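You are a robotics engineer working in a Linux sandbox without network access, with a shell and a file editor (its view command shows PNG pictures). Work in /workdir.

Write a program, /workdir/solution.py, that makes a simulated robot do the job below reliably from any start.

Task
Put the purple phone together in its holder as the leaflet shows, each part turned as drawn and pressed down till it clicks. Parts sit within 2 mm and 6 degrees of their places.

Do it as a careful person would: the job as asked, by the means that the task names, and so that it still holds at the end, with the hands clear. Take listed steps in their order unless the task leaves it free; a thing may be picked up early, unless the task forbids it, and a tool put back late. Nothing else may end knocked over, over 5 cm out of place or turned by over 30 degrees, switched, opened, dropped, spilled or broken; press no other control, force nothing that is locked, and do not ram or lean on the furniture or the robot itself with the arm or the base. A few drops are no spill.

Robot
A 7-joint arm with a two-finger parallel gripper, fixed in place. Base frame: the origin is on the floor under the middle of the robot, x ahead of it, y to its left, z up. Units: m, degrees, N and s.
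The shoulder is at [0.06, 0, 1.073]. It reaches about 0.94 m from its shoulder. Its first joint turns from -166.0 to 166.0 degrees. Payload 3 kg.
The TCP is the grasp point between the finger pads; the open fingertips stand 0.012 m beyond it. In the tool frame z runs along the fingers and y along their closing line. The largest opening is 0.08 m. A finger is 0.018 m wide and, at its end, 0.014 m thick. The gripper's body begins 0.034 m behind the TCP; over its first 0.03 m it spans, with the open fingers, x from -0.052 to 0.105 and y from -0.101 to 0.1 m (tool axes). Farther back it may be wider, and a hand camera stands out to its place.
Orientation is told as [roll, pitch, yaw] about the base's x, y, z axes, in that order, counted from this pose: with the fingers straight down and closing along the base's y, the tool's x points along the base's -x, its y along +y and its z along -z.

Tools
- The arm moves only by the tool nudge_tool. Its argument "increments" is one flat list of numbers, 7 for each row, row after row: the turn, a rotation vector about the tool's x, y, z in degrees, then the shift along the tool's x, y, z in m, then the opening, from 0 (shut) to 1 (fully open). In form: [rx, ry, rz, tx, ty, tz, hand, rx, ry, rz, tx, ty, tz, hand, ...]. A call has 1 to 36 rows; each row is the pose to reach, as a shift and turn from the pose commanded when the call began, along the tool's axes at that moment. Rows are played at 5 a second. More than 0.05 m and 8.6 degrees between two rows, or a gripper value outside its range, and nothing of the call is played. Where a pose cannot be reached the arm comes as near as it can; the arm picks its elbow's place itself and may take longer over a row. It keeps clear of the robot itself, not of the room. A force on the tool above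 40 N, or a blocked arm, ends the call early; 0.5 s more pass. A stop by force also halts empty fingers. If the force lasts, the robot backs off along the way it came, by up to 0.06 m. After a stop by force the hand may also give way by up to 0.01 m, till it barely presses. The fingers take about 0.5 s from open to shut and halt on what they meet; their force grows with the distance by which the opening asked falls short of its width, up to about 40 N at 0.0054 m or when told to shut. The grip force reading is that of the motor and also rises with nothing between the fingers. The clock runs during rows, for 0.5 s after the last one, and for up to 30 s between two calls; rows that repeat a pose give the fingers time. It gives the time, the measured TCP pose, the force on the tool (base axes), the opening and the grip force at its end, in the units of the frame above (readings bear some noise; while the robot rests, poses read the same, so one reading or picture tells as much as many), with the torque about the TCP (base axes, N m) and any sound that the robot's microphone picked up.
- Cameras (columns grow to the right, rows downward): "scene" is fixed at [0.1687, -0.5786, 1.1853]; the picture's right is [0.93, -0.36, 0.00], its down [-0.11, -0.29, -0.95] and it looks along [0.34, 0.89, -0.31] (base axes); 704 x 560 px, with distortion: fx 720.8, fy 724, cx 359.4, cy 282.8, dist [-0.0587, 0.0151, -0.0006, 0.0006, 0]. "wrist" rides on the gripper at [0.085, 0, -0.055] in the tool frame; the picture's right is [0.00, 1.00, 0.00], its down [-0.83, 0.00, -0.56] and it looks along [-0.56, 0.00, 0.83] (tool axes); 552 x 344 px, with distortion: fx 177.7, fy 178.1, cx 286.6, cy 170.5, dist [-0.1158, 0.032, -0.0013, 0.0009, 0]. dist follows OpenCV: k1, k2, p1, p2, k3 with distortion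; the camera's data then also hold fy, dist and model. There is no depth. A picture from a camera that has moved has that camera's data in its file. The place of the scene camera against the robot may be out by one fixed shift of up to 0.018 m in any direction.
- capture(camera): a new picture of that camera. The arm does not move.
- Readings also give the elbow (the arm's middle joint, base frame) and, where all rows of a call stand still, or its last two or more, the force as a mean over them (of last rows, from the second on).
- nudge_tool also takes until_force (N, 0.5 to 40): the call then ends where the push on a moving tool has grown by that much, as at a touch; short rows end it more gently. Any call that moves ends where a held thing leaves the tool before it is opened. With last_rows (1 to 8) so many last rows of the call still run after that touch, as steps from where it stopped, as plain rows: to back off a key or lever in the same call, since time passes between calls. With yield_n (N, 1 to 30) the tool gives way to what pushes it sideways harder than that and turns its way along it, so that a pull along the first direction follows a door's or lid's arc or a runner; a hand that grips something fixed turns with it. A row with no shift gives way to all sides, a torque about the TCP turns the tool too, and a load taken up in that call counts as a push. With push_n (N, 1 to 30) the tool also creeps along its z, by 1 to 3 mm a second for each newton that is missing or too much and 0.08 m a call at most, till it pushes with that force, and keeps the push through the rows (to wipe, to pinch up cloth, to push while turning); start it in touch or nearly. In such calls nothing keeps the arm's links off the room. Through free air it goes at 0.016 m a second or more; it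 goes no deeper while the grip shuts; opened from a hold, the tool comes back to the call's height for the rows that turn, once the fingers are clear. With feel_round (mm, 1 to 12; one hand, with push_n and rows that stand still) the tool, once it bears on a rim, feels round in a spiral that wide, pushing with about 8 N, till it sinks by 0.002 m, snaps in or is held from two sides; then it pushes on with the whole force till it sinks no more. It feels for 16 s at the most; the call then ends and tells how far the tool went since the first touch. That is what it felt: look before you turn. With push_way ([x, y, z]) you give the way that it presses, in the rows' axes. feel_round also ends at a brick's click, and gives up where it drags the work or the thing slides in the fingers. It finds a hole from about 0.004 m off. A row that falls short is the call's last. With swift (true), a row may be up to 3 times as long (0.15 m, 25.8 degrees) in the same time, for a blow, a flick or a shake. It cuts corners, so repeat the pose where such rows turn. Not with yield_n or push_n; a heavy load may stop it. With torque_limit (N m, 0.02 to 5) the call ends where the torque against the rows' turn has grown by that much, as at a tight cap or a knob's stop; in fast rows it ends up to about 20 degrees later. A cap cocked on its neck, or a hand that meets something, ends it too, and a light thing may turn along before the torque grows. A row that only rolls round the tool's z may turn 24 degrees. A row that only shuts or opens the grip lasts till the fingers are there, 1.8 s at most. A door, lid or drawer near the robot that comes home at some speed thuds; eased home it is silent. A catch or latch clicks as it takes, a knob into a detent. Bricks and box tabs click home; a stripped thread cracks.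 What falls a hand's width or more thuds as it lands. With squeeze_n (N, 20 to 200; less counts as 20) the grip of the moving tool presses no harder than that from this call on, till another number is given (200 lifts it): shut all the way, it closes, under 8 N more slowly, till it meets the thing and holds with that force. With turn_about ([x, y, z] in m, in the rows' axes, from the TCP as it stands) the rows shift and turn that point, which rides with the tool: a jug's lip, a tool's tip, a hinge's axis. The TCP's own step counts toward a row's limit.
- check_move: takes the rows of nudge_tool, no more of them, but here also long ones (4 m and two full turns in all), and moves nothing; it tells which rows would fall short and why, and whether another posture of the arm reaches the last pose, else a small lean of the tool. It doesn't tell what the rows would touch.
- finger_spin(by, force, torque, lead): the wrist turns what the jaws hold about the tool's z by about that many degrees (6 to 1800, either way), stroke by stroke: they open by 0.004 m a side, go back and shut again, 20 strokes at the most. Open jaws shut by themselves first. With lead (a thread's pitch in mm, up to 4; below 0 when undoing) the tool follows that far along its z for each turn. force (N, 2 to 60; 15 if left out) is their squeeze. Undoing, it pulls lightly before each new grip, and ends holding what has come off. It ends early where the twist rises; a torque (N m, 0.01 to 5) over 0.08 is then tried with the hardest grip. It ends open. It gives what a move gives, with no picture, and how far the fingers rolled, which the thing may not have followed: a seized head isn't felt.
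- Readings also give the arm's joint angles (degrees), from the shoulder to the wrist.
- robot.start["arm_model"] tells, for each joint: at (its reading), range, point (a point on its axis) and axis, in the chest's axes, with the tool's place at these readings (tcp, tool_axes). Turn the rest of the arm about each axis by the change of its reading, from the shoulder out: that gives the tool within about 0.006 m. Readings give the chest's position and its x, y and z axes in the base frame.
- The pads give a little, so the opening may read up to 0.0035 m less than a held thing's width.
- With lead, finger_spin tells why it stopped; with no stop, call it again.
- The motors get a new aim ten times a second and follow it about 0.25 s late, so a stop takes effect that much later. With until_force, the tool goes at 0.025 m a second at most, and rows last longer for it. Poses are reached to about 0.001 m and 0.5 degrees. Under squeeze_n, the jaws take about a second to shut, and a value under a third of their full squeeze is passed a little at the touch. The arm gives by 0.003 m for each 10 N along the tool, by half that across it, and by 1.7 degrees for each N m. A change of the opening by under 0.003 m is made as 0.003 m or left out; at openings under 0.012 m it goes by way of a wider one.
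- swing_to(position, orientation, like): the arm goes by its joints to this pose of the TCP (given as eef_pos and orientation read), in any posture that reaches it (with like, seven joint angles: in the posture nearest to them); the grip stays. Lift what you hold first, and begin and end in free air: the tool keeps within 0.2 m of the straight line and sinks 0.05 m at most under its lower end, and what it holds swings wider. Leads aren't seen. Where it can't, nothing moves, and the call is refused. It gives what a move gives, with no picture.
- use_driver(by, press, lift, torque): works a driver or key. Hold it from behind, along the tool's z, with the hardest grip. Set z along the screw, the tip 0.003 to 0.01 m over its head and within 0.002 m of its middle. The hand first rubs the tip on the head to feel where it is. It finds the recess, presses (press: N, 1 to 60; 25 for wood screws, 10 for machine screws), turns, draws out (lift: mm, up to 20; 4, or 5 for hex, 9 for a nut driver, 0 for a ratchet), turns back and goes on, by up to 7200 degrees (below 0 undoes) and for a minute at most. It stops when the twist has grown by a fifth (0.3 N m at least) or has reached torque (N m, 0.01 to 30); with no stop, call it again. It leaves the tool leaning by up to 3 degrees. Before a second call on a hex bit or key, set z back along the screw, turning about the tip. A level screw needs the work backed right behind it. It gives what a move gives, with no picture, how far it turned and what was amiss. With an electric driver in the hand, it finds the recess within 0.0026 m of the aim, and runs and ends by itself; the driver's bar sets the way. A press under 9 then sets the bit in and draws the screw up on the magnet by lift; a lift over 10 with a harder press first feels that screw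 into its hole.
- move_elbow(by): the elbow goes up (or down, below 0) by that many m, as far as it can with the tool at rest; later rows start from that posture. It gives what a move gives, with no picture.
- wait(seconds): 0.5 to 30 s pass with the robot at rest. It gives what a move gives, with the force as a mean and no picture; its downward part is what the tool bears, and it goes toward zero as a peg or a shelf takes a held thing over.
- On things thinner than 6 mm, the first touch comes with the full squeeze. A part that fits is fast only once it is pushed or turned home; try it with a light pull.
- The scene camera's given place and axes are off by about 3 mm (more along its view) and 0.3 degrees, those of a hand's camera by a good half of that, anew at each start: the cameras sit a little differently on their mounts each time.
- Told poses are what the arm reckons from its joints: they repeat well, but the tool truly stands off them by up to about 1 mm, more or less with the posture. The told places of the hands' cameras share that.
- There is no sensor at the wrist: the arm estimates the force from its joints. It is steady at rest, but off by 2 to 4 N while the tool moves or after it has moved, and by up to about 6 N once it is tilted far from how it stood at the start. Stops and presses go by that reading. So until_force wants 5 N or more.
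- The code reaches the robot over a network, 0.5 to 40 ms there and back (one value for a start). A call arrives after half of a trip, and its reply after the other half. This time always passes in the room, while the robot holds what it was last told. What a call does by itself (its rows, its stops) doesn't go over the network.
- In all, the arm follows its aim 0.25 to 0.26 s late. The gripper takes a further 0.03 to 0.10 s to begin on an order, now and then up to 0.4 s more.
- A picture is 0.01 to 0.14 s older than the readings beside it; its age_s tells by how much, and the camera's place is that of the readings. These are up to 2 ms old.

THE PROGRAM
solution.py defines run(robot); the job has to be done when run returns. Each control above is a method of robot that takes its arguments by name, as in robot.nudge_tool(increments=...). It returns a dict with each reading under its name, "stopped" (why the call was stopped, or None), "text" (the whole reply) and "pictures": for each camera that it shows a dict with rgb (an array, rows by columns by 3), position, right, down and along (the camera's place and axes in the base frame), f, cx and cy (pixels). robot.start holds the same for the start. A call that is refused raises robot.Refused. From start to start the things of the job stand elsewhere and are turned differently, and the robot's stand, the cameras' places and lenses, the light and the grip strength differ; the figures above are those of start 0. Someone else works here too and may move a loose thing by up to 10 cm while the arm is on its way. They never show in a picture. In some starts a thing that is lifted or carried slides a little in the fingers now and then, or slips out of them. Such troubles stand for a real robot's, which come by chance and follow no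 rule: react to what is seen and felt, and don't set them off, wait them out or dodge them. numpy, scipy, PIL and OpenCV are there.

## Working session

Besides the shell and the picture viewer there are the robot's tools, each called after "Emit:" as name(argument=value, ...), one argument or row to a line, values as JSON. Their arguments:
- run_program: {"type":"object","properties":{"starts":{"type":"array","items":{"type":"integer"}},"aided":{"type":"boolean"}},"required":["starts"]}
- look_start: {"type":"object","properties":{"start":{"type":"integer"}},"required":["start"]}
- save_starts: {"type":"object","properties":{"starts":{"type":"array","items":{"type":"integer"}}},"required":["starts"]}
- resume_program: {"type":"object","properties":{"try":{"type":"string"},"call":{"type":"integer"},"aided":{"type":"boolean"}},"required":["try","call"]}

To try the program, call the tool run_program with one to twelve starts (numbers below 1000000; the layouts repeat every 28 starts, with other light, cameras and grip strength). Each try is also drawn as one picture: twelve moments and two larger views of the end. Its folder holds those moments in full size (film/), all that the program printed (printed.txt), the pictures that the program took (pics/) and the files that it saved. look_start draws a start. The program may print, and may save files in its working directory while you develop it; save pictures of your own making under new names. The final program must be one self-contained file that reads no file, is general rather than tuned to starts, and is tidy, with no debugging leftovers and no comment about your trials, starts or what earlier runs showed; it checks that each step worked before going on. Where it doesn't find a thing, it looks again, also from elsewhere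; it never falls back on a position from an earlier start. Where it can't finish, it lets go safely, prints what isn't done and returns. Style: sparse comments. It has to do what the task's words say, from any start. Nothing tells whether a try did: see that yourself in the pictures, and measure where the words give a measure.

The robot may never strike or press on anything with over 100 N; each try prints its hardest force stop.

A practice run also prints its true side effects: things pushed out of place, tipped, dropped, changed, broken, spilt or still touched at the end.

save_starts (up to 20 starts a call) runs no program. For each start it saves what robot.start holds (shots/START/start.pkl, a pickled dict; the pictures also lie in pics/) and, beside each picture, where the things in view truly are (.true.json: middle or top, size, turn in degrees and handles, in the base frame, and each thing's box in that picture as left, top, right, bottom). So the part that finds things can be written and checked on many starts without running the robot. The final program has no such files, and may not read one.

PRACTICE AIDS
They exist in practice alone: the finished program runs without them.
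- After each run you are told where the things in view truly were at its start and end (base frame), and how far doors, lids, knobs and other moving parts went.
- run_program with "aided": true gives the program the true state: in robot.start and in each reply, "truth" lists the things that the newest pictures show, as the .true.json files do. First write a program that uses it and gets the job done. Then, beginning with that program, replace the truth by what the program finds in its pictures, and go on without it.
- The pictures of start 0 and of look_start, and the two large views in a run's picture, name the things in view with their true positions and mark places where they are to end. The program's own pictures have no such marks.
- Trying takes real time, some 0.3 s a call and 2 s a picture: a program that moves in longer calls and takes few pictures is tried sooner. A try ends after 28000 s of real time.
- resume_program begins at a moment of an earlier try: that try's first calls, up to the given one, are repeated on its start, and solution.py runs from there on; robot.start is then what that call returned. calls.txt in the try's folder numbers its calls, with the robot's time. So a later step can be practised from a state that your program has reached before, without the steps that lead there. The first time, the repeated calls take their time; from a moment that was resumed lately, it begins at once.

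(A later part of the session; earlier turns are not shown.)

```bash
cd /workdir && cat src/p3* src/p4*
```

```text
PALETTE = dict(
    silver=(94, 93, 84), yellow=(153, 121, 19), black=(28, 28, 27), pink=(122, 81, 63), grey=(46, 47, 41),
    green=(21, 65, 38), gold=(120, 95, 40), steel=(95, 95, 92), teal=(16, 46, 54), chip=(30, 31, 30),
    tin=(63, 71, 70), white=(149, 148, 140), orange=(143, 81, 21), blue=(40, 64, 92), lens=(29, 30, 29),
    glass=(36, 37, 38), red=(127, 39, 35), copper=(89, 60, 37), brass=(105, 84, 51), navy=(37, 37, 44),
    purple=(52, 34, 68), lilac=(82, 68, 92), slate=(33, 37, 41), mat=(1, 85, 120), table=(105, 121, 105))


@dataclass(frozen=True)
class Part:
    """The phone's frame has its origin on the holder's pad and the holder's arrow at -x; a part's lies on its foot."""

    name: str
    mat: str
    rest: tuple     # x, y and turn of its labelled post on the mat
    seat: tuple     # x, y and z in the phone, once it is home
    grip: tuple     # x, y and z of the fingertips in the part's frame, and the hand's heading
    width: float    # between the fingers
    floor: float    # z in the phone above which the fingertips clear its neighbours
    press: tuple    # x, y and z in the phone of the spot to press, once it is home
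    tumbled: list = None  # its shape while it does not lie right side up

    @property
    def shape(self):
        return self.tumbled or SHAPES[self.name]

    @property
    def body(self):
        return max(self.shape, key=lambda layer: layer[2] * layer[3])

    @property
    def size(self):
        return radius_of(self.shape)

    @property
    def is_card(self):
        return self.body[6] < 0.8

    @property
    def attitudes(self):
        """The part right side up and, if it is small enough to tumble, upside down and on a side."""
        solids = [layer for layer in self.shape if layer[6] > layer[5]]
        length, width, height = *self.body[2:4], max(layer[6] for layer in solids)
        shapes = zip(*[(slab(a, b, radius, height - foot, colour, -x, y, height - top),
                        slab(top - foot, b, 0.3, x + (length + a) / 2, colour, (top + foot - height) / 2, y,
                             x + (length - a) / 2),
                        slab(a, top - foot, 0.3, y + (width + b) / 2, colour, x, (top + foot - height) / 2,
                             y + (width - b) / 2)) for x, y, a, b, radius, foot, top, colour in solids])
        steady = (True, height > 2 and length < 20, height > 2 and width < 20 and length != width)
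        return [self] + [replace(self, tumbled=sorted(shape, key=lambda layer: layer[6]))
                         for shape, possible in zip(shapes, steady) if possible and self.size < 30]

    @property
    def footprint(self):
        """Points that cover the part's underside."""
        return np.array([(x + i * (a / 2 + 0.5), y + j * (b / 2 + 0.5), 0) for x, y, a, b, *_ in self.shape
                         for i in np.linspace(-1, 1, 2 + int(a / 5)) for j in np.linspace(-1, 1, 2 + int(b / 5))])


STEPS = [
    Part("chassis", "large", (0, -94, 0), (0, 0, 0), (0, 0, -3, 180), 66, -5, (9, 8.85, 2.4)),
    Part("port board", "small", (-81, 46, 0), (57.5, -14.8, 2.3), (2.5, 0, -2.3, 180), 25.5, 4.6, (60, -14.7, 6.6)),
    Part("logic board", "large", (0, 0, 0), (-4, 0, 2.4), (2, -21, -2.3, 180), 16, 4.6, (-8, -21, 5.3)),
    Part("headphone module", "small", (81, 46, 0), (-61.5, 15.75, 2.4), (0, 0, -1.5, 90), 10, 5.9, (-61.5, 17, 6.5)),
    Part("ear speaker", "small", (27, 46, 0), (-61.5, 0, 2.4), (0, 0, -1.5, 90), 8, 5.9, (-61.5, 0, 6.5)),
    Part("selfie camera", "small", (-27, 46, 0), (-61.5, -16, 2.4), (0, 0, -2, 90), 9, 5.9, (-61.5, -18, 6.7)),
    Part("coin motor", "small", (-27, -4, 0), (57.5, 23.6, 2.3), (2.5, 0, -1.5, 180), 9, 5.3, (60, 24, 6.3)),
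    Part("speaker block", "small", (-81, -4, 0), (57.9, 8.3, 2.4), (2, 0, -0.5, 180), 16, 7.2, (59, 8.3, 7.3)),
    Part("square shield", "small", (-81, -56, 0), (-43, 17, 4.5), (0, 0, -2, 180), 19, 5.9, (-43, 18, 6.6)),
    Part("zoom camera", "small", (81, -4, 0), (-43, -3, 4.5), (0, 0, -2, 180), 10, 7.2, (-43, -3, 8.6)),
    Part("wide camera", "small", (27, -4, 0), (-43, -19, 4.5), (0, -3, -2, 90), 12, 7.2, (-43, -21, 8.4)),
    Part("memory card", "small", (81, -56, 0), (30, -21, 5.3), (-3.5, 0, -2.4, 180), 11, 6.9, (30, -27, 6.4)),
    Part("micro sim", "small", (27, -56, 0), (11.5, -21, 5.3), (0, 0, -2.4, 180), 12, 6.9, (11.5, -21, 6.4)),
    Part("long shield", "small", (-27, -56, 0), (-15, -21, 4), (6, 0, -2, 180), 12, 5.9, (-15, -27, 6.5)),
    Part("link board", "small", (-81, -108, 0), (48.5, -21, 3.9), (0, -3, -1.8, 90), 15, 7, (52, -24, 6.2)),
    Part("pouch battery", "small", (-54, 108, 0), (9, 8.85, 2.5), (0, 0, -1.5, 180), 38, 7.1, (9, 8.85, 6.8)),
    Part("antenna cover", "small", (-27, -108, -90), (-61.5, 0, 2.4), (0, 0, 1, 180), 50, 4.6, (-61.5, 0, 8)),
    Part("charging coil", "small", (54, 108, 0), (9, 8.85, 7), (0, 0, -2.8, 180), 38, 7.4, (9, 8.85, 7.9)),
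    Part("back shell", "large", (0, 96, 0), (0, 0, 4.3), (0, 0, -1, 180), 66, -5, (0, 0, 9.5)),
    Part("camera bezel", "small", (27, -108, 90), (-43, -11, 9.5), (0, 0, -2, 90), 17, 10.5, (-43, -11, 11.6)),
]
MATS = {"small": slab(222, 288, 7, -8, "mat", foot=-11), "large": slab(178, 288, 7, -8, "mat", foot=-11)}
BAY_GUIDES = [slab(9, 9, 0, 7.7, "silver", 9 + 35 * i, 8.85 + 16 * j) for i, j in CORNERS]
POST_TOP, TABLE = -2.8, -13.8
GROUNDS = {"mat": -8.0, "table": TABLE, "slate": -5.0, "silver": 3.0}  # colour: its height in the phone's frame
BENCH_GUESS = 754.0


def shifted(shape, x, y, turn=0, z=0):
    """A shape moved by x, y, z after a turn by a multiple of 90 degrees."""
    pose, across = frame(x, y, 0, turn), round(turn / 90) % 2
    return [(*apply(pose, [cx, cy, 0])[:2], *((b, a) if across else (a, b)), radius, foot + z, top + z, colour)
            for cx, cy, a, b, radius, foot, top, colour in shape]


def laid_mat(name, parts):
    return [MATS[name]] + [layer for part in parts if part.mat == name for layer in shifted(part.shape, *part.rest)]


def post_under(part):
    layers = [layer for layer in part.shape if layer[5] == 0 or layer is part.body]
    return [slab(a - inset, b - inset, 0, foot, "mat", x, y, -8) for x, y, a, b, _, foot, *_ in layers
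            if (inset := max(min(a, b) / 4, 2.5)) < min(a, b)]


KIT = [*shifted([MATS["small"]], 235, -35), *shifted([MATS["large"]], -228, -35), *HOLDER]


# ---------------------------------------------------------------- seeing

FINGER = [(12, 9, 15), (-8, 10, 20), (-20, 11, 31), (-34, 11, 33)]  # z, half width, thickness


class View:
    """One picture with its lens and its camera's pose; `clear` is 0 where the hand hides the room."""

    known_rays = {}

    def __init__(self, picture, mount=np.eye(4)):
        self.rgb = picture["rgb"].astype(np.float32)
        self.size = np.array(self.rgb.shape[1::-1])
        u, _, vt = np.linalg.svd(np.array([picture[k] for k in ("right", "down", "along")], float).T)
        self.pose = frame(*np.array(picture["position"]) * 1000)
        self.pose[:3, :3] = u @ vt
        self.pose = self.pose @ mount
        self.focal = np.array([picture["f"], picture.get("fy", picture["f"])], float)
        self.centre = np.array([picture["cx"], picture["cy"]], float)
        self.dist = np.array(picture.get("dist", np.zeros(5)), float)
        self.clear = np.ones(self.rgb.shape[:2], np.float32)

    def hide_hand(self, tool, opening):
        seen = inv(self.pose) @ tool
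        for side in (-1, 1):
            corners = [(i * half, side * (opening / 2 + j * thickness), z)
                       for z, half, thickness in FINGER for i in (-1, 1) for j in (0, 1)]
            cv2.fillConvexPoly(self.clear, cv2.convexHull(np.int32(np.round(self.pixels(apply(seen, corners))))), 0)
        self.clear[int(self.pixels(apply(seen, [0, 0, -27]))[1]):] = 0

    @property
    def rays(self):
        key = (*self.focal, *self.centre, *self.dist)
        if key not in self.known_rays:
            grid = np.stack(np.meshgrid(*map(np.arange, self.size)), -1).astype(float)
            lens = np.array([[self.focal[0], 0, self.centre[0]], [0, self.focal[1], self.centre[1]], [0, 0, 1]])
            flat = cv2.undistortPointsIter(grid.reshape(-1, 1, 2), lens, self.dist, None, None, (3, 60, 1e-7))
            self.known_rays[key] = np.float32(np.dstack([flat.reshape(grid.shape), np.ones(grid.shape[:2])]))
        return self.known_rays[key]

    def pixels(self, points):
        """Pixels of points given in the camera's frame."""
        depth = np.maximum(points[..., 2], 1.0)
        x, y = (np.clip(points[..., i] / depth, -3, 3) for i in (0, 1))
        k1, k2, p1, p2, k3 = self.dist
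        r2 = x * x + y * y
        gain = 1 + r2 * (k1 + r2 * (k2 + r2 * k3))
        bent = [x * gain + 2 * p1 * x * y + p2 * (r2 + 2 * x * x), y * gain + p1 * (r2 + 2 * y * y) + 2 * p2 * x * y]
        return np.stack(bent, -1) * self.focal + self.centre

    def boxes(self, seen, shape, margin):
        """Pixel bounds of each layer of a shape whose pose in the camera's frame is `seen`."""
        corners = [[(x + i * a / 2, y + j * b / 2, z) for i in (-1, 0, 1) for j in (-1, 0, 1) for z in (foot, top)]
                   for x, y, a, b, _, foot, top, _ in shape]
        uv = self.pixels(apply(seen, corners))
        return np.clip(np.c_[uv.min(1) - margin, uv.max(1) + margin + 1], 0, np.tile(self.size, 2)).astype(int)

    def from_above(self, plane, ticks):
        """The picture laid out on a grid in the plane z = 0 of a pose, and where the camera sees that plane."""
        uv = np.float32(self.pixels(apply(inv(self.pose) @ plane, flat_grid(ticks))))
        return cv2.remap(self.rgb, uv, None, cv2.INTER_LINEAR), cv2.remap(self.clear, uv, None, cv2.INTER_LINEAR) > 0.99


def flat_grid(ticks):
    return np.dstack([*np.meshgrid(ticks, ticks), np.zeros((len(ticks), len(ticks)))])


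def blur(image, sigma):
    return cv2.GaussianBlur(image, (0, 0), sigma).reshape(image.shape)


def outline_distance(px, py, layer):
    x, y, length, width, radius = map(float, layer[:5])
    qx, qy = np.abs(px - x) - (length / 2 - radius), np.abs(py - y) - (width / 2 - radius)
    return np.hypot(np.maximum(qx, 0), np.maximum(qy, 0)) + np.minimum(np.maximum(qx, qy), 0) - radius


def radius_of(shape):
    return max(np.hypot(abs(x) + length / 2, abs(y) + width / 2) for x, y, length, width, *_ in shape)


def tones(rgb):
    """Colours on a scale on which hue counts for more than brightness, which varies with shadow and gloss."""
    levels = 200 * np.log((rgb + 25) / 90)
    return levels - 0.7 * levels.mean(-1, keepdims=True)


def likeness(photo, seen, plan, counts):
    """Correlation of the plan with the photo at each shift, over the pixels that are seen and that count."""
    def sums(image, kernel):
        return cv2.matchTemplate(image, kernel, cv2.TM_CCORR)

    photo, plan = tones(photo) * seen[..., None], tones(plan) * counts[..., None]
    area = np.maximum(sums(seen, counts), 1)
    photo_sum = np.dstack([sums(channel, counts) for channel in cv2.split(photo)])
    plan_sum = np.dstack([sums(seen, channel) for channel in cv2.split(plan)])
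    shared = sums(photo, plan) - (photo_sum * plan_sum).sum(2) / area
    photo_spread = sums((photo ** 2).sum(2), counts) - (photo_sum ** 2).sum(2) / area
    plan_spread = sums(seen, (plan ** 2).sum(2)) - (plan_sum ** 2).sum(2) / area
    scores = shared / np.sqrt((np.abs(photo_spread) + 20 * area) * (np.abs(plan_spread) + 20 * area))
    return scores * np.minimum(area / (0.7 * counts.sum() + 1), 1)


def search(views, shape, around, within, turns, ground, step, avoid=()):
    """The pose in the plane of `around` at which the shape's plan best fits the views, and its score.

    With no `ground` colour to surround the plan, only the pattern on its face counts.
    """
    margin = 3 * step + 1 if ground else -1.2
    half = int((radius_of(shape) + abs(margin)) / step) + 1
    span = int(within / step) + 1
    grid = flat_grid(np.arange(-half, half + 1) * step)
    plan, nearest = np.float32(grid * 0 + PALETTE[ground or shape[0][7]]), np.inf
    for layer in shape:
        distance = outline_distance(grid[..., 0], grid[..., 1], layer)
        plan += np.float32(np.clip(0.5 - distance / step, 0, 1))[..., None] * (np.float32(PALETTE[layer[7]]) - plan)
        nearest = np.minimum(nearest, distance)
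    plan, counts = blur(plan, 1.0), np.float32(nearest < margin)
    photos = [view.from_above(around @ frame(z=shape[0][6]), np.arange(-half - span, half + span + 1) * step)
              for view in views]
    places = apply(around, flat_grid(np.arange(-span, span + 1) * step))
    allowed = np.linalg.norm(places - around[:3, 3], axis=2) <= within
    for other, radius in avoid:
        allowed &= np.linalg.norm(places[..., :2] - other[:2, 3], axis=2) > radius
    best = around, 0.0
    for turn in turns:
        spin = cv2.getRotationMatrix2D((half, half), -float(turn), 1)
        turned, mask = (cv2.warpAffine(image, spin, counts.shape) for image in (plan, counts))
        scores = [likeness(photo, np.float32(seen), turned, np.float32(mask > 0.99)) for photo, seen in photos]
        scores = np.mean(scores, axis=0) * allowed - 0.0002 * abs(turn)
        row, column = np.unravel_index(scores.argmax(), scores.shape)
        if scores[row, column] > best[1]:
            best = around @ frame((column - span) * step, (row - span) * step, 0, turn), float(scores[row, column])
    return best


def changes(before, after, level, size):
    """The places, taken to lie at a level, where two pictures from one pose differ, each with how much they do."""
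    rays = after.rays @ after.pose[:3, :3].T
    points = after.pose[:3, 3] + rays * (level - after.pose[2, 3]) / np.minimum(rays[..., 2:], -0.1)
    uv = np.float32(before.pixels(apply(inv(before.pose), points)))
    old, usable = (cv2.remap(image, uv, None, cv2.INTER_LINEAR) for image in (before.rgb, before.clear))
    usable = np.float32(usable * after.clear * (rays[..., 2] < -0.5) > 0.99)
    usable = cv2.erode(usable, np.ones((9, 9)))[..., None]
    gain = np.median(((after.rgb + 1) / (old + 1))[usable[..., 0] > 0], axis=0)
    sigma = 1 + size / 8
    difference = blur((after.rgb - gain * old) * usable, sigma)
    slack = 0.3 * cv2.morphologyEx(blur(old, sigma), cv2.MORPH_GRADIENT, np.ones((3, 3)))
    strength = np.linalg.norm(np.maximum(np.abs(difference) - slack, 0), axis=2)
    strength *= -rays[..., 2] / np.linalg.norm(rays, axis=2)
    peaks = (strength == cv2.dilate(strength, np.ones((int(5 * sigma),) * 2))) & (strength > 10)
    return [(frame(*point), amount) for point, amount in zip(points[peaks], strength[peaks])]


def coverage(distance):
    return np.clip(0.5 - distance / (np.hypot(*np.gradient(distance)) + 1e-6), 0, 1)


class Match:
    """Compares a shape with one view by their edges; the colours of its faces are taken from the view."""

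    def __init__(self, view, shape, seen, scale):
        self.view, self.shape, self.scale = view, shape, scale
        boxes = view.boxes(seen, shape, 8 + 3 * scale)
        self.low, self.high = boxes[:, :2].min(0), boxes[:, 2:].max(0)
        self.area = np.s_[self.low[1]:self.high[1], self.low[0]:self.high[0]]
        self.clear = view.clear[self.area][..., None]
        self.usable = (self.high - self.low).min() > 8 and self.clear.sum() > 50
        if self.usable:
            self.weights = [np.maximum(blur(self.clear, sigma), 1e-3) for sigma in (scale, 2.5 + scale)]
            self.data = self.edges(view.rgb[self.area])
            self.names = sorted({layer[7] for layer in shape} | {layer[7] + " side" for layer in shape
                                                                 if layer[6] > layer[5]})

    def edges(self, image):
        image = image * self.clear
        fine, coarse = self.weights
        return (blur(image, self.scale) / fine - blur(image, 2.5 + self.scale) / coarse) * self.clear

    def paint(self, seen, colours):
        back = np.float32(inv(seen))
        eye, rays = back[:3, 3], self.view.rays[self.area] @ back[:3, :3].T
        slant = rays[..., :2] / np.maximum(-rays[..., 2:], 0.02)
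        image = np.zeros((*rays.shape[:2], colours.shape[1]), np.float32)
        boxes = np.clip(self.view.boxes(seen, self.shape, 2), np.tile(self.low, 2), np.tile(self.high, 2))
        for layer, (u0, v0, u1, v1) in zip(self.shape, boxes - np.tile(self.low, 2)):
            if u1 - u0 < 2 or v1 - v0 < 2:
                continue
            at, (foot, top, name) = np.s_[v0:v1, u0:u1], layer[5:]
            cuts = [outline_distance(*(eye[i] + slant[at][..., i] * (eye[2] - z) for i in (0, 1)), layer)
                    for z in np.linspace(top, foot, 1 + min(int(np.ceil(top - foot)), 5), dtype=np.float32)]
            for face, distance in [(name + " side", np.min(cuts, 0))] * (top > foot) + [(name, cuts[0])]:
                image[at] += coverage(distance)[..., None] * (colours[self.names.index(face)] - image[at])
        return blur(image, 0.9)

    def draw(self, seen, colours):
        return self.edges(self.paint(seen, colours))

    def explain(self, values):
        """Face colours that come nearest to the given weighted pixel values."""
        basis = self.basis * self.trust
        return np.linalg.solve(basis.T @ basis + 0.02 * np.eye(len(self.names)), basis.T @ values)

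    def compare(self, seen):
        basis = self.draw(seen, np.eye(len(self.names), dtype=np.float32))
        self.band = np.abs(basis).max(2) > 0.01
        self.basis, data = basis[self.band], self.data[self.band]
        self.trust = np.ones((len(data), 1), np.float32)
        for _ in range(2):
            self.colours = np.float32(self.explain(data * self.trust))
            self.drawn = self.basis @ self.colours
            miss = np.linalg.norm(data - self.drawn, axis=1, keepdims=True)
            self.noise = max(np.median(miss), 1.0) if len(miss) else 1.0
            self.trust = (1 + (miss / (2.5 * self.noise)) ** 2) ** -0.5
        self.score = float(((data ** 2).sum() - (miss ** 2).sum()) / ((data ** 2).sum() + 1e-6))
        return ((data - self.drawn) * self.trust / self.noise).ravel()

    def change(self, seen):
        """How the drawing differs at a nearby pose, less what other colours would explain."""
        step = (self.draw(seen, self.colours)[self.band] - self.drawn) * self.trust
        return ((step - (self.basis * self.trust) @ self.explain(step)) / self.noise).ravel()


def fit(views, shape, seen_by, spread, scales=(2.0, 0.7)):
    """The parameters for which seen_by(view, parameters) lays the shape onto each view, and the worst view's score.

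    `spread` tells how far each parameter is expected to lie from zero.
    """
    spread = np.asarray(spread, float)
    free, values, matches = np.flatnonzero(spread), np.zeros(len(spread)), []
    for scale in scales:
        matches = [match for view in views if (match := Match(view, shape, seen_by(view, values), scale)).usable]
        for _ in range(8 if matches else 0):
            residual = np.concatenate([match.compare(seen_by(match.view, values)) for match in matches])
            slopes = np.array([np.concatenate([match.change(seen_by(match.view, values + nudge)) for match in matches])
                               for nudge in 0.05 * np.eye(len(values))[free]]) / 0.05
            prior = ((3 + 3 * scale) / spread[free]) ** 2
            step = np.linalg.solve(slopes @ slopes.T + np.diag(prior), slopes @ residual - prior * values[free])
            largest = np.abs(step).max()
            values[free] += step * (0.5 + scale) / max(largest, 0.5 + scale)
            if largest < 0.05 * scale:
                break
    return values, min((match.score for match in matches), default=0.0)


def refine(views, shape, pose, spread, scales=(2.0, 0.7)):
    values, score = fit(views, shape, lambda view, p: inv(view.pose) @ pose @ twist(p), spread, scales)
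    return pose @ twist(values), score


def resemblance(view, shape, pose):
    """How much nearer the picture is to the shape in its known colours than to the ground round it."""
    seen = inv(view.pose) @ pose
    match = Match(view, shape, seen, 0.7)
    if not match.usable:
        return 0.0
    faces = match.paint(seen, np.eye(len(match.names), dtype=np.float32))
    cover, photo = faces.sum(2, keepdims=True), view.rgb[match.area]
    inside, bare = (cover * match.clear)[..., 0] > 0.05, np.float32(cover < 0.01) * match.clear
    if inside.sum() < 10:
        return 0.0
    spread, weight = (sum(blur(image, sigma) / sigma ** 3 for sigma in (1.5, 4, 10, 25))[inside]
                      for image in (photo * bare, bare))
    ground, faces, cover, photo = spread / (weight + 1e-12), faces[inside], cover[inside], photo[inside]
    colours = np.array([PALETTE[name.split()[0]] for name in match.names], float)
    sides = np.array([name.endswith(" side") for name in match.names])
    lights = np.dstack([faces * ~sides @ colours, faces * sides @ colours, cover * np.full(3, 30)])  # top, side, gloss
    terms, behind = lights.reshape(-1, 3), (1 - cover) * ground
    prior = np.diag(0.05 * (terms ** 2).sum(0) + 1)
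    gains = np.linalg.solve(terms.T @ terms + prior, terms.T @ (photo - behind).ravel() + prior @ [1, 0.8, 0])
    drawn = np.maximum(behind + lights @ gains.clip([0.45, 0.3, -0.2], [1.9, 1.5, 1.5]), 0)
    with_shape, without = (2 + np.sqrt(3 * np.mean((tones(image) - tones(photo)) ** 2)) for image in (drawn, ground))
    return max(1 - with_shape / without, -0.3)


class Relief:
    """The height of the room on a grid of millimetres, from shapes that lie level at their poses."""

    def __init__(self, things, table):
        self.grid = np.full((2400, 2400), table, np.float32)
        layers = [(pose[2, 3] + top, apply(pose, [(x + i * a / 2, y + i * j * b / 2, 0) for i, j in CORNERS]))
                  for pose, shape in things for x, y, a, b, _, _, top, _ in shape]
        for top, corners in sorted(layers, key=lambda layer: layer[0]):
            cv2.fillConvexPoly(self.grid, np.int32(np.round(corners[:, :2])) + 1200, float(top))

    def under(self, points):
        cells = np.int32(np.round(points[..., :2])) + 1200
        return self.grid[cells[..., 1], cells[..., 0]]

    def clearance(self, points):
        return (points[..., 2] - self.under(points)).min()
```

```bash
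cd /workdir && cat src/p5* src/dev_tail.py build.sh
```

```text
# ---------------------------------------------------------------- the arm

SHOULDER = np.array([60.0, 0.0, 1073.0])
REACH, FULL_REACH = 695.0, 712.0  # from the shoulder to the wrist, at ease and at most
TIP = frame(z=12)
CAMERA_OFFSET = 85.0
STIFFNESS = 2.1  # N for each mm that the hand is held back


class Trouble(Exception):
    """A step did not work."""


def hand_at(x, y, z, heading, pitch=0.0):
    """The tool's pose with the fingertips at x, y, z; the camera trails the heading."""
    return frame(x, y, z, heading) @ twist([0, 0, 0, 0, 180 + pitch, 0]) @ inv(TIP)


def camera_over(x, y, z, heading):
    return frame(x, y, z, heading) @ hand_at(CAMERA_OFFSET, 0, 0, 0)


def lowest_tip(tool):
    return apply(tool @ TIP, [(-9, 0, 0), (9, 0, 0)])[:, 2].min()


def sole_points(opening, margin):
    """Points in the tool's frame that cover the ends of both fingers, and a margin round them."""
    across = np.linspace(opening / 2 - 1, opening / 2 + 14.5 + margin, 9)
    return np.array([(x, side * y, 12) for x in np.linspace(-9 - margin, 9 + margin, 11) for y in across
                     for side in (-1, 1)])


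def stretch(tool):
    """How far the arm's wrist is from its shoulder."""
    out = apply(tool, [0, 0, -207]) - SHOULDER
    across = out - (out @ tool[:3, 2]) * tool[:3, 2]
    return np.linalg.norm(out - 88 * across / np.linalg.norm(across))


def outward(tool):
    direction = tool[:2, 3] - SHOULDER[:2]
    return direction / np.linalg.norm(direction)


def azimuth(tool):
    return np.degrees(np.arctan2(*outward(tool)[::-1]))


def within_reach(tool, reach=REACH):
    while stretch(tool) > reach:
        tool = frame(*-5 * outward(tool)) @ tool
    return tool


def winding(tool):
    """How far the arm's last joint is from the middle of its range."""
    return wrap(azimuth(tool) - yaw_of(tool) + 45)


def path(start, end, pace):
    turn = azimuth(end) - azimuth(start) - winding(end) + winding(start)
    lean = untwist(frame(yaw=-turn) @ end @ inv(start))[3:]
    shift = end[:3, 3] - start[:3, 3]
    count = int(max(np.linalg.norm(shift) / pace, (abs(turn) + np.linalg.norm(lean)) / 8)) + 1
    poses = []
    for share in np.arange(1, count + 1) / count:
        pose = frame(yaw=turn * share) @ twist([0, 0, 0, *lean * share]) @ start
        pose[:3, 3] = start[:3, 3] + shift * share
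        poses.append(within_reach(pose, max(REACH, stretch(start), stretch(end)) + 1))
    return poses


class Arm:
    """Moves to absolute poses by keeping track of the pose last commanded."""

    def __init__(self, robot):
        self.robot, self.dice, self.clicked = robot, np.random.default_rng(0), False
        self.read(robot.start)
        self.aim, self.gap = self.pose, min(self.width, 80.0)
        self.last_shut = self.pose  # where the fingers last held or pressed something

    def read(self, reply):
        self.pose = frame(*np.array(reply["eef_pos"]) * 1000)
        self.pose[:3, :3] = Rotation.from_euler("xyz", reply["orientation"], degrees=True).as_matrix() * [-1, 1, -1]
        self.width = reply["gripper_width"] * 1000
        self.push = reply.get("mean force", reply["force"])[2]
        self.clicked |= any(sound in str(reply.get("heard")) for sound in ("snap", "click"))
        self.stopped = reply.get("stopped")
        self.reply = reply  #D
        if self.stopped or reply.get("heard") or "reach" in reply["text"]: log("   >>", self.stopped and self.stopped[:60], reply.get("heard"), [l[-60:] for l in reply["text"].split("\n") if "reach" in l], reply["force"], reply["joint angles"])  #D

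    def play(self, poses, touching=False, **options):
        """Plays one row for each pose; a stop is a trouble unless a touch is expected."""
        rows = [untwist(inv(self.aim) @ pose) for pose in poses]
        increments = [float(value) for row in rows for value in (*row[3:], *row[:3] / 1000, self.gap / 80)]
        self.read(self.robot.nudge_tool(increments=increments, **options))
        if self.gap == 0:
            self.last_shut = self.pose
        lag = untwist(inv(poses[-1]) @ self.pose)
        if self.stopped:
            self.aim = self.pose
        else:
            self.aim = poses[-1] @ twist(lag * (0 if touching else 0.3 if np.abs(lag).max() < 1.5 else 1))
        if self.stopped and not touching:
            raise Trouble(self.stopped)

    def move(self, *stops, pace=35.0, rest=1, **options):
        poses = [pose for start, end in zip((self.aim, *stops), stops) for pose in path(start, end, pace)]
        if len(poses) + rest > 36:
            self.play(poses[:30], **options)
            poses = path(self.aim, stops[-1], pace)[:36 - rest]
        self.play(poses + poses[-1:] * rest, **options)

    def settle(self, target, tolerance, radius=0.0):
        """The joints come to rest in coarse steps, so the aim is varied a little till the fingertips land well."""
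        aim = target
        for attempt in range(12):
            self.move(aim, pace=10, rest=2)
            error = (self.pose @ TIP - target @ TIP)[:3, 3] * [1, 1, 0.5]
            miss = np.linalg.norm([*error, 0.6 * radius * np.radians(wrap(yaw_of(self.pose) - yaw_of(target)))])
            if miss < tolerance * (1 + 0.08 * attempt) or error[2] > 0.6:
                break
            aim = target @ TIP @ twist(self.dice.normal(0, [0.05, 0.05, 0.15, 0.12, 0.12, 0.06])) @ inv(TIP)
        log("   settle", attempt + 1, untwist(inv(target) @ self.pose), self.push)  #D
        if apart(self.pose, target) > 3:
            raise Trouble("the hand did not reach its place")

    def feel_down(self, lowest, step=0.7, force=2.7):
        """Lowers the fingertips till they bear on something or are at the height `lowest`.

        The force reading drifts, so the amount by which the hand is held back counts as much.
        """
        self.play([self.aim] * 2)
        slack = self.push
        while self.push - slack + STIFFNESS * (self.pose - self.aim)[2, 3] < 2 * force and not self.stopped:
            if max(lowest_tip(self.aim), lowest_tip(self.pose) - 0.5) < lowest:
                return False
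            self.play([frame(z=-step) @ self.aim] * 3, touching=True)
        return True

    def bear_down(self, spot, firmest, wary):
        """Presses in growing steps till a click; tells whether it left off because the thing gave way without one.

        A thing that lies loose at the bottom of its pocket may kick back if it is pressed further.
        """
        self.move(frame(z=3.5) @ spot, pace=10, rest=3, touching=True)
        slack, force, depth, lag = self.push, 0.0, -1.8, 0.0
        trace = []  #D
        while not self.clicked and depth < 20:
            depth += 0.5 + 0.13 * max(force - 2, 0)
            self.play([frame(*-0.2 * max(depth, 0) * outward(spot), -depth) @ spot] * 3, touching=True)
            force, proud = self.push - slack, lowest_tip(self.pose) - lowest_tip(spot)
            trace.append("%.1f/%.0f" % (proud, force))  #D
            if self.stopped or wary and lag > 0.8 and proud + depth < lag - 0.1:
                log("  press" if self.clicked else "  gave", self.clicked, " ".join(trace))  #D
                return not self.clicked
            lag = proud + depth
            if min(force, 1.5 * STIFFNESS * lag) > min(firmest, 10 if proud > 2.4 else firmest):
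                break
        log("  press", self.clicked, " ".join(trace))  #D
        return False

    def set_fingers(self, gap, squeeze=20):
        self.gap = float(np.clip(gap, 0, 80))
        self.play([self.aim], touching=True, squeeze_n=squeeze)

    def stroke(self, *gaps):
        increments = [float(value) for gap in gaps for value in (0, 0, 0, 0, 0, 0, gap / 80)]
        self.read(self.robot.nudge_tool(increments=increments, squeeze_n=200))
        self.gap = gaps[-1]
        return self.width - self.gap

    def trim_fingers(self, gap):
        """The jaws move in whole millimetres from where they stand; long quick strokes give them a new fraction."""
        for attempt, strokes in enumerate([[]] + [[80], [30, 5], [80, 80]] * 12):
            first = wrap(self.stroke(*strokes, gap + 3), 1)
            if abs(first) < 0.3:
                second = self.stroke(gap)
                if abs(second) < 0.45 and abs(first + second) / 2 < 0.08 + 0.003 * attempt:
                    break
        else:
            self.stroke(gap)
        self.gap = self.width


import pickle, time, sys
np.set_printoptions(precision=2, suppress=True, linewidth=200)
LOG = open('log.txt', 'w'); T0 = time.time(); TRUTH = {}; INJECT = {}
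def log(*a): print(f"{time.time()-T0:4.0f}", *[round(float(x), 2) if isinstance(x, (float, np.floating)) else x for x in a], flush=True, file=LOG)
def xyz(T): return np.r_[T[:3, 3], yaw_of(T)]
def keep(job, picture):
    tag = job.left[0].name + " " + sys._getframe(2).f_code.co_qualname.replace("Job.", "").split(".")[0] if job.left else "end"
    with open("pics.pkl", "ab") as f: pickle.dump(dict(tag=tag, pic=picture, tool=job.arm.pose, width=job.arm.width, mount=job.mount, phone=job.phone, mats=dict(job.mats), truth=TRUTH.get("now"), t=time.time()-T0), f)
def truth(job, part, pose):
    t = [t for t in TRUTH.get("now") or [] if t["name"].endswith(part.name)]
    return "T<%.1f %.1f %.1f y%.0f t%d>" % (*apply(inv(levelled(pose)), np.array(t[0]["centre"]) * 1000), wrap(t[0]["yaw"] - yaw_of(pose)), t[0]["tilt"]) if t else "T<>"
class Spy:
    def __init__(s, r): s.r = r; s.start = r.start; s.Refused = r.Refused
    def __getattr__(s, k):
        def call(**kw):
            share = INJECT.pop("drop", None) if k == "nudge_tool" else None
            if share is not None:
                rows = np.reshape(kw["increments"], (-1, 7)); n = int(share * (len(rows) - 1))
                rows[n:, 6] = min((INJECT["width"] + 4) / 80, 1); kw["increments"] = [float(x) for x in rows[:n + 3].ravel()]
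            o = getattr(s.r, k)(**kw)
            if share is not None: o = dict(o, stopped="INJECTED: the held thing left the tool")
            t = o.get("truth"); TRUTH["now"] = t["things"] if isinstance(t, dict) and "things" in t else t
            return o
        return call
_run = run
def run(robot):
    try: _run(Spy(robot))
    except Exception:
        import traceback; log("  CRASH", traceback.format_exc()[-900:]); print("CRASH"); raise SystemExit(1)
#!/bin/bash
cd /workdir
if [ "$1" = final ]; then cat src/p[0-9]*.py | grep -v '#D$' | sed -E 's/, tag=("[^"]*"|part\.name \+ "[^"]*")//; s/\(self, tag=""\)/(self)/' > solution.py
else cat src/p[0-9]*.py src/dev_tail.py $2 > solution.py; fi
python3 -m py_compile solution.py
```

```bash
cd /workdir && sed -n 1,290p src/p6*
```

```text
# ---------------------------------------------------------------- the job

CRUISE, CARRY = 20.0, 14.0  # heights of the fingertips in the phone's frame
CALIBRATION_VIEWS = [(-60, -25, 45), (-40, -32, 90), (40, -32, 90), (60, -25, 135), (85, 0, 180), (-10, 0, 180),
                     (60, 30, 225)]
PHONE_VIEWS = [(75, 0, 180), (0, 0, 180), (0, -40, 90)]
SEARCH_GRID = [(x, y) for x in range(-340, 400, 140) for y in (-110, 30)]
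FIRMEST_PRESS = 31.0
ATTEMPTS = 20


@dataclass
class Grip:
    tool: np.ndarray
    width: float
    depth: float = 0.0      # how far the fingertips feel their way down beside a stray part
    grounded: bool = False  # they will meet the ground there
    usual: bool = True      # the part can go into the phone in this grip


class Job:
    def __init__(self, robot):
        self.robot, self.arm = robot, Arm(robot)
        self.mount = np.eye(4)
        self.phone = frame(450, 200, BENCH_GUESS)
        self.mats, self.homes = {}, {}
        self.levels = {name: [] for name in MATS}
        self.left = list(STEPS)
        self.misses = []   # where the fingers have failed to get hold of the part whose turn it is
        self.perch = None  # the post on which that part should be standing

    # ---- getting about

    def raised(self, tool, height=CRUISE):
        return frame(z=max(0.0, self.phone[2, 3] + height - lowest_tip(tool))) @ tool

    def rise(self, height=CRUISE):
        above = self.raised(self.arm.aim, height)
        if above[2, 3] > self.arm.aim[2, 3] + 2:
            self.arm.move(above, pace=10, rest=0, touching=self.arm.width < 1 or self.arm.gap > 0)

    def travel(self, tool, gap):
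        """Takes the empty hand to a pose, or to above it if it lies below the cruising height."""
        self.rise()
        self.arm.gap = min(gap, 80)
        self.arm.move(self.raised(tool))

    def look_from(self, tool, gap=80):
        self.travel(within_reach(self.raised(tool)), gap)
        reply = self.robot.capture(camera="wrist")
        keep(self, reply["pictures"]["wrist"])  #D
        view = View(reply["pictures"]["wrist"], self.mount)
        view.hide_hand(self.arm.pose, self.arm.width)
        return view

    def overhead(self, spot, size):
        """A pose from which the camera looks down on all that lies within `size` of a spot."""
        tool = self.raised(spot @ camera_over(-15 - 0.4 * size, 0, 0.6 * size, 0))
        if stretch(tool) > REACH or abs(winding(tool)) > 130:
            pitch = 20 if stretch(tool) > REACH - 60 else 0
            tool = frame(*spot[:3, 3], azimuth(spot) + 160) @ hand_at(57, 0, 0.7 * size, 0, pitch)
        return tool

    # ---- the work place

    def survey(self):
        return self.look_from(self.phone @ camera_over(0, -170, 260, 90))

    def holder_guesses(self):
        scene = View(self.robot.start["pictures"]["scene"])
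        yield search([scene], KIT, self.phone, 600, np.arange(-135, 45, 7.5), "table", 8)[0]
        for bearing in (30, 65, -5, 100, -40):
            spot = frame(yaw=bearing) @ frame(650, 0, BENCH_GUESS, -90)
            view = self.look_from(spot @ camera_over(0, -200, 280, 90))
            yield search([view], HOLDER, spot, 280, np.arange(-90, 91, 6), "table", 4)[0]

    def find_holder(self):
        for self.phone in self.holder_guesses():
            view = self.survey()
            pose, score = search([view], HOLDER, self.phone, 100, np.arange(-21, 22, 3), "table", 2.5)
            log("survey", xyz(pose), score)  #D
            if score > 0.6:
                self.phone = refine([view], HOLDER, pose, [5, 5, 0, 0, 0, 3])[0]
                return
        raise Trouble("the holder was not found")

    def touch_pad(self):
        spot = self.phone @ hand_at(0, 0, 0, 90)
        self.travel(spot, 0)
        self.arm.move(self.raised(spot, 6), pace=5)
        if not self.arm.feel_down(self.phone[2, 3] - 15, step=1.5, force=7):
            raise Trouble("the holder's pad was not felt")
        self.phone = at_height(self.phone, lowest_tip(self.arm.pose) + 0.2)

    def calibrate(self):
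        """Finds the holder and the camera's true place on the hand from views all round the holder."""
        def seen_by(view, guess):
            return inv(view.pose @ twist(guess[6:])) @ self.phone @ twist(guess[:6])

        for height in (38, 50):
            views = [self.look_from(self.phone @ camera_over(x, y, height, heading))
                     for x, y, heading in CALIBRATION_VIEWS]
            values, score = fit(views, HOLDER, seen_by, [5, 5, 0, 0, 0, 2, 3, 3, 3, 0.3, 0.3, 0.3], (5.0, 2.5, 0.7))
            self.phone, self.mount = self.phone @ twist(values[:6]), self.mount @ twist(values[6:])
            log("calibrated", xyz(self.phone), values, score)  #D
            if score > 0.3:
                return
        raise Trouble("the holder could not be measured")

    def find_mat(self, name):
        known = [self.mats[name]] if name in self.mats else []
        around = self.mats.get(name, self.phone @ frame(240 if name == "small" else -230, -30, POST_TOP))
        for stand in (self.phone, around):
            view = self.look_from(stand @ camera_over(0, -170, 260, 90))
            found = [search([view], laid_mat(name, parts), around, 160, np.arange(-44, 45, 2), "table", 3)
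                     for parts in (self.left, self.left[1:])]
            fits = [refine([view], [MATS[name]], guess, [5, 5, 0, 0, 0, 3])
                    for guess in known + [pose for pose, likely in found if likely > 0.5]]
            pose, score = max(fits, key=lambda result: result[1], default=(None, 0))
            log(name, [s for _, s in found], pose is not None and xyz(inv(self.phone) @ pose), score)  #D
            if score > 0.35:
                self.mats[name] = pose
                return
        if not known:
            raise Trouble(f"the mat with the {name} parts was not found")

    def post(self, part):
        x, y, turn = part.rest
        return self.mats[part.mat] @ self.homes.get(part.name, frame(x, y, 0, turn))

    def seat(self, part):
        return self.phone @ frame(*part.seat)

    def relief(self, posts=True):
        """All that stands on the table, other than the part whose turn it is."""
        things = [(pose, [MATS[name]]) for name, pose in self.mats.items()] + [(self.phone, HOLDER)]
        things += [(self.post(part), post_under(part)) for part in STEPS if posts]
        things += [(self.post(part), part.shape) for part in self.left[1:]]
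        things += [(self.seat(part), part.shape) for part in STEPS if part not in self.left]
        things += [(self.phone, BAY_GUIDES)] * (STEPS[0] not in self.left)
        return Relief(things, self.phone[2, 3] + TABLE)

    # ---- finding a part

    def find_on_post(self, part, post):
        gap = round(part.width) + 5
        view = self.look_from(self.overhead(post @ frame(yaw=part.grip[3]), part.size), gap)
        pose, score = search([view], part.shape, post, 12, np.arange(-9, 10, 3), "mat", max(0.5, part.size / 60))
        log("  search", xyz(inv(post) @ pose), score)  #D
        if score < 0.38 or apart(pose, post) > 7:
            return None
        views = [view, self.look_from(self.usual_grip(part, pose), gap)]
        pose, score = refine(views, part.shape, pose, [2, 2, 1, 0, 0, 4])
        log("  refine", xyz(inv(post) @ pose), score, truth(self, part, pose))  #D
        if score < 0.13 or apart(pose, post) > 7 or abs(pose[2, 3] - post[2, 3]) > 2.5:
            return None
        self.levels[part.mat].append(pose[2, 3])
        pose = at_height(pose, np.median(self.levels[part.mat] + [post[2, 3]] * 2))
        self.homes.setdefault(part.name, inv(self.mats[part.mat]) @ pose)
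        return pose

    def overviews(self, spots):
        return [self.look_from(self.overhead(spot @ frame(0, -25, 0, 90), 150)) for spot in spots]

    def sighting(self, part, view, spot, within, step):
        """The likeliest pose of the part round a spot, its score and the ground on which it shows."""
        if part.size > 30:  # it keeps its heading, but may lean on things
            turns = np.arange(-42, 43, 6)
            grounds = ("mat", "table", "slate") if part.name == "back shell" else (None,)
            trials = [(ground, height, lean) for ground in grounds for height in (-10, -3, 4)
                      for lean in ((0, 0), (14, 0), (-14, 0), (0, 11), (0, -11))]
        else:
            turns = np.arange(-180, 180, np.clip(120 * step / part.size, 6, 15))
            trials = [(ground, height, (0, 0)) for ground, height in GROUNDS.items()]
            if not part.tumbled and apart(spot, self.phone) < 85:
                trials.append((None, 7, (0, 0)))
        alike = [(self.post(other) if other in self.left else self.seat(other), max(8, 0.8 * other.size))
                 for other in STEPS if other.name != part.name and max(other.size, part.size) < 20]
        around, found = frame(*spot[:2, 3], self.phone[2, 3], yaw_of(self.phone)), []
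        for ground, height, lean in trials:
            pose, likely = search([view], part.shape, around @ twist([0, 0, height, *lean, 0]), within, turns, ground,
                                  step, alike)
            found.append((pose, likely - 0.15 * (ground is None and part.size < 30), ground))
        return max(found, key=lambda sighting: sighting[1])

    def locate(self, part, views, guess, ground, step):
        """Settles the height and tilt of a sighted part from several views; gives its pose and how sure that is."""
        relief = self.relief()
        pose, likely = max((search(views, part.shape, at_height(guess, self.phone[2, 3] + height), 8 + part.size / 8,
                                   (-5, 0, 5), ground, step) for height in np.arange(TABLE, 12, 2)),
                           key=lambda found: found[1])
        tilted, _ = refine(views, part.shape, pose, [3, 3, 3, 8, 8, 5], scales=(4.0, 2.0, 0.7))
        under = relief.under(apply(pose, part.footprint))
        flat = np.ptp(under) == 0 and abs(pose[2, 3] - under.max()) < 3
        if flat or tilt_of(tilted) < 6:
            pose, score = refine(views, part.shape, levelled(pose if flat else tilted), [2, 2, 2, 0, 0, 3])
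        else:
            pose, score = refine(views, part.shape, tilted, [1, 1, 1, 2, 2, 2], scales=(0.7,))
        likely = search(views, part.shape, pose, 1, (0,), ground, step)[1]
        face = search(views, part.shape, pose, 1, (0,), None, step)[1]
        colours = min(resemblance(view, part.shape, pose) for view in views)
        buried = self.relief(posts=False).clearance(apply(pose, [(*part.body[:2], 0)])) < -3.5
        log("    locate", part.tumbled and np.array(part.body[2:7]), xyz(inv(self.phone) @ pose), tilt_of(pose), ground, "L", likely, "F", face, "S", score, buried, flat, "C", colours, truth(self, part, pose))  #D
        if flat:
            pose = at_height(pose, under.max())
        face_up = 0 if part.tumbled else 0.2 * (min(face, 0.3) - 0.15)
        return pose, (0.3 * likely + 0.3 * score + 0.4 * colours + face_up) * (not buried)

    def inspect(self, part, guess):
        """A close look from three sides at what may be the part; gives how it lies, its pose and how sure that is."""
        spot, step = frame(*guess[:3, 3], yaw_of(self.phone)), max(0.5, part.size / 45)
        views = [self.look_from(self.overhead(spot @ frame(yaw=180), 1.5 * part.size + 12))]
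        found = [(lying, *self.sighting(lying, views[0], spot, 9 + 0.9 * part.size, step)) for lying in part.attitudes]
        _, pose, best, _ = max(found, key=lambda sighting: sighting[2])
        log("  close", xyz(inv(self.phone) @ pose), [round(f[2], 2) for f in found], truth(self, part, pose))  #D
        if best < 0.3:
            return part, pose, 0.0
        spot = frame(*pose[:3, 3], yaw_of(self.phone))
        views += [self.look_from(spot @ frame(yaw=heading) @ camera_over(-45 - 0.5 * part.size, 0, 0.9 * part.size, 0))
                  for heading in (135, 45)]
        result = max(((lying, *self.locate(lying, views, pose, ground, step)) for lying, pose, likely, ground in found
                      if likely > best - 0.3), key=lambda located: located[2])
        log("  fitted", bool(result[0].tumbled), xyz(inv(self.phone) @ result[1]), tilt_of(result[1]), result[2], truth(self, part, result[1]))  #D
        return result

    def leads(self, part, changed):
        """Places worth a close look: first where the room has changed, then wherever something looks like the part."""
        post, last = self.post(part), self.arm.last_shut @ TIP
        likely = sorted([*changed, (post, 30), (last, 18)],
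                        key=lambda lead: -lead[1] / (1 + (apart(lead[0], last) / (60 + part.size)) ** 2))
        log("  changes", [(*xyz(inv(self.phone) @ p)[:2].round().tolist(), int(a)) for p, a in likely[:5]], truth(self, part, self.phone))  #D
        for centre, _ in likely[:8]:
            yield frame(*np.average([place[:3, 3] for place, _ in likely], axis=0, weights=[
                amount ** 2 * (apart(place, centre) < 6 + 1.5 * part.size) for place, amount in likely]))
        yield post
        grid = [self.phone @ frame(x, y, POST_TOP) for x, y in SEARCH_GRID]
        for spot in sorted(grid, key=lambda spot: apart(spot, last)):
            pose, likely, _ = self.sighting(part, *self.overviews([spot]), spot, 100, max(1.0, part.size / 30))
            log("  sighted", xyz(inv(self.phone) @ pose), likely, truth(self, part, pose))  #D
            if likely > 0.5 and apart(pose, self.phone) > 80:
                yield pose

    def hunt(self, part, spots, before):
        """Finds a part that is not on its post; gives how it lies and its pose."""
        for name in MATS:
            self.find_mat(name)
        changed = [(place, amount * (0.3 if apart(place, self.post(part)) < 5 + part.size else 1))
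                   for old, new in zip(before, self.overviews(spots))
                   for place, amount in changes(old, new, self.phone[2, 3] - 4, part.size)]
        best, tried = (0.0, None, None), []
        for lead in self.leads(part, changed):
            if all(apart(lead, other) > 8 + 0.6 * part.size for other in tried):
                tried.append(lead)
                lying, pose, score = self.inspect(part, lead)
                novelty = max((amount for place, amount in changed if apart(place, pose) < 6 + part.size), default=0)
                score += (score > 0) * min(novelty / 140, 0.25)
                score -= 0.12 * sum(apart(pose, miss) < 5 for miss in self.misses)
                log("  weighed", score, novelty)  #D
                best = max(best, (score, lying, pose), key=lambda found: found[0])
                if best[0] > max(0.7 - 0.05 * len(tried), 0.5):
                    break
        if best[0] < 0.25:
            raise Trouble(f"the {part.name} was not found")
        return best[1:]

    # ---- handling a part

    def usual_grip(self, part, pose):
        """The hand upright if the arm reaches that far, else leaning as little as will do."""
        x, y, z, heading = part.grip
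        leeway = 33 if part.width > 60 else 0
        tools = [pose @ hand_at(x - leeway * pitch / 24, y, z, heading, pitch)
                 for pitch in sorted(range(-24, 25, 3), key=abs)]
        tool = min(tools, key=lambda tool: max(stretch(tool), REACH))
        if leeway and stretch(tool) > FULL_REACH:  # by its near end, and higher so as to clear the holder's guides
            tool = pose @ hand_at(56, y, 1.7, heading, -24)
        return tool

    def grip_choices(self, part, pose):
        """Ways to stand the fingers astride a stray part, level with its top, each with what speaks against it."""
        x, y, *sides, _, _, top, _ = part.body
        if tilt_of(pose) < 1 and not part.tumbled:
            yield frame(z=top - part.grip[2]) @ self.usual_grip(part, pose), part.width, 0.0
        for heading in (0, 90, 180, 270):
            length, width = sides[::-1] if heading % 180 else sides
            most = min(length / 2 + 4.5, 36)
            for shift in np.linspace(-most, most, 15) if width < 70 else ():
                inner = np.clip(shift, 2 - length / 2, length / 2 - 2)
```

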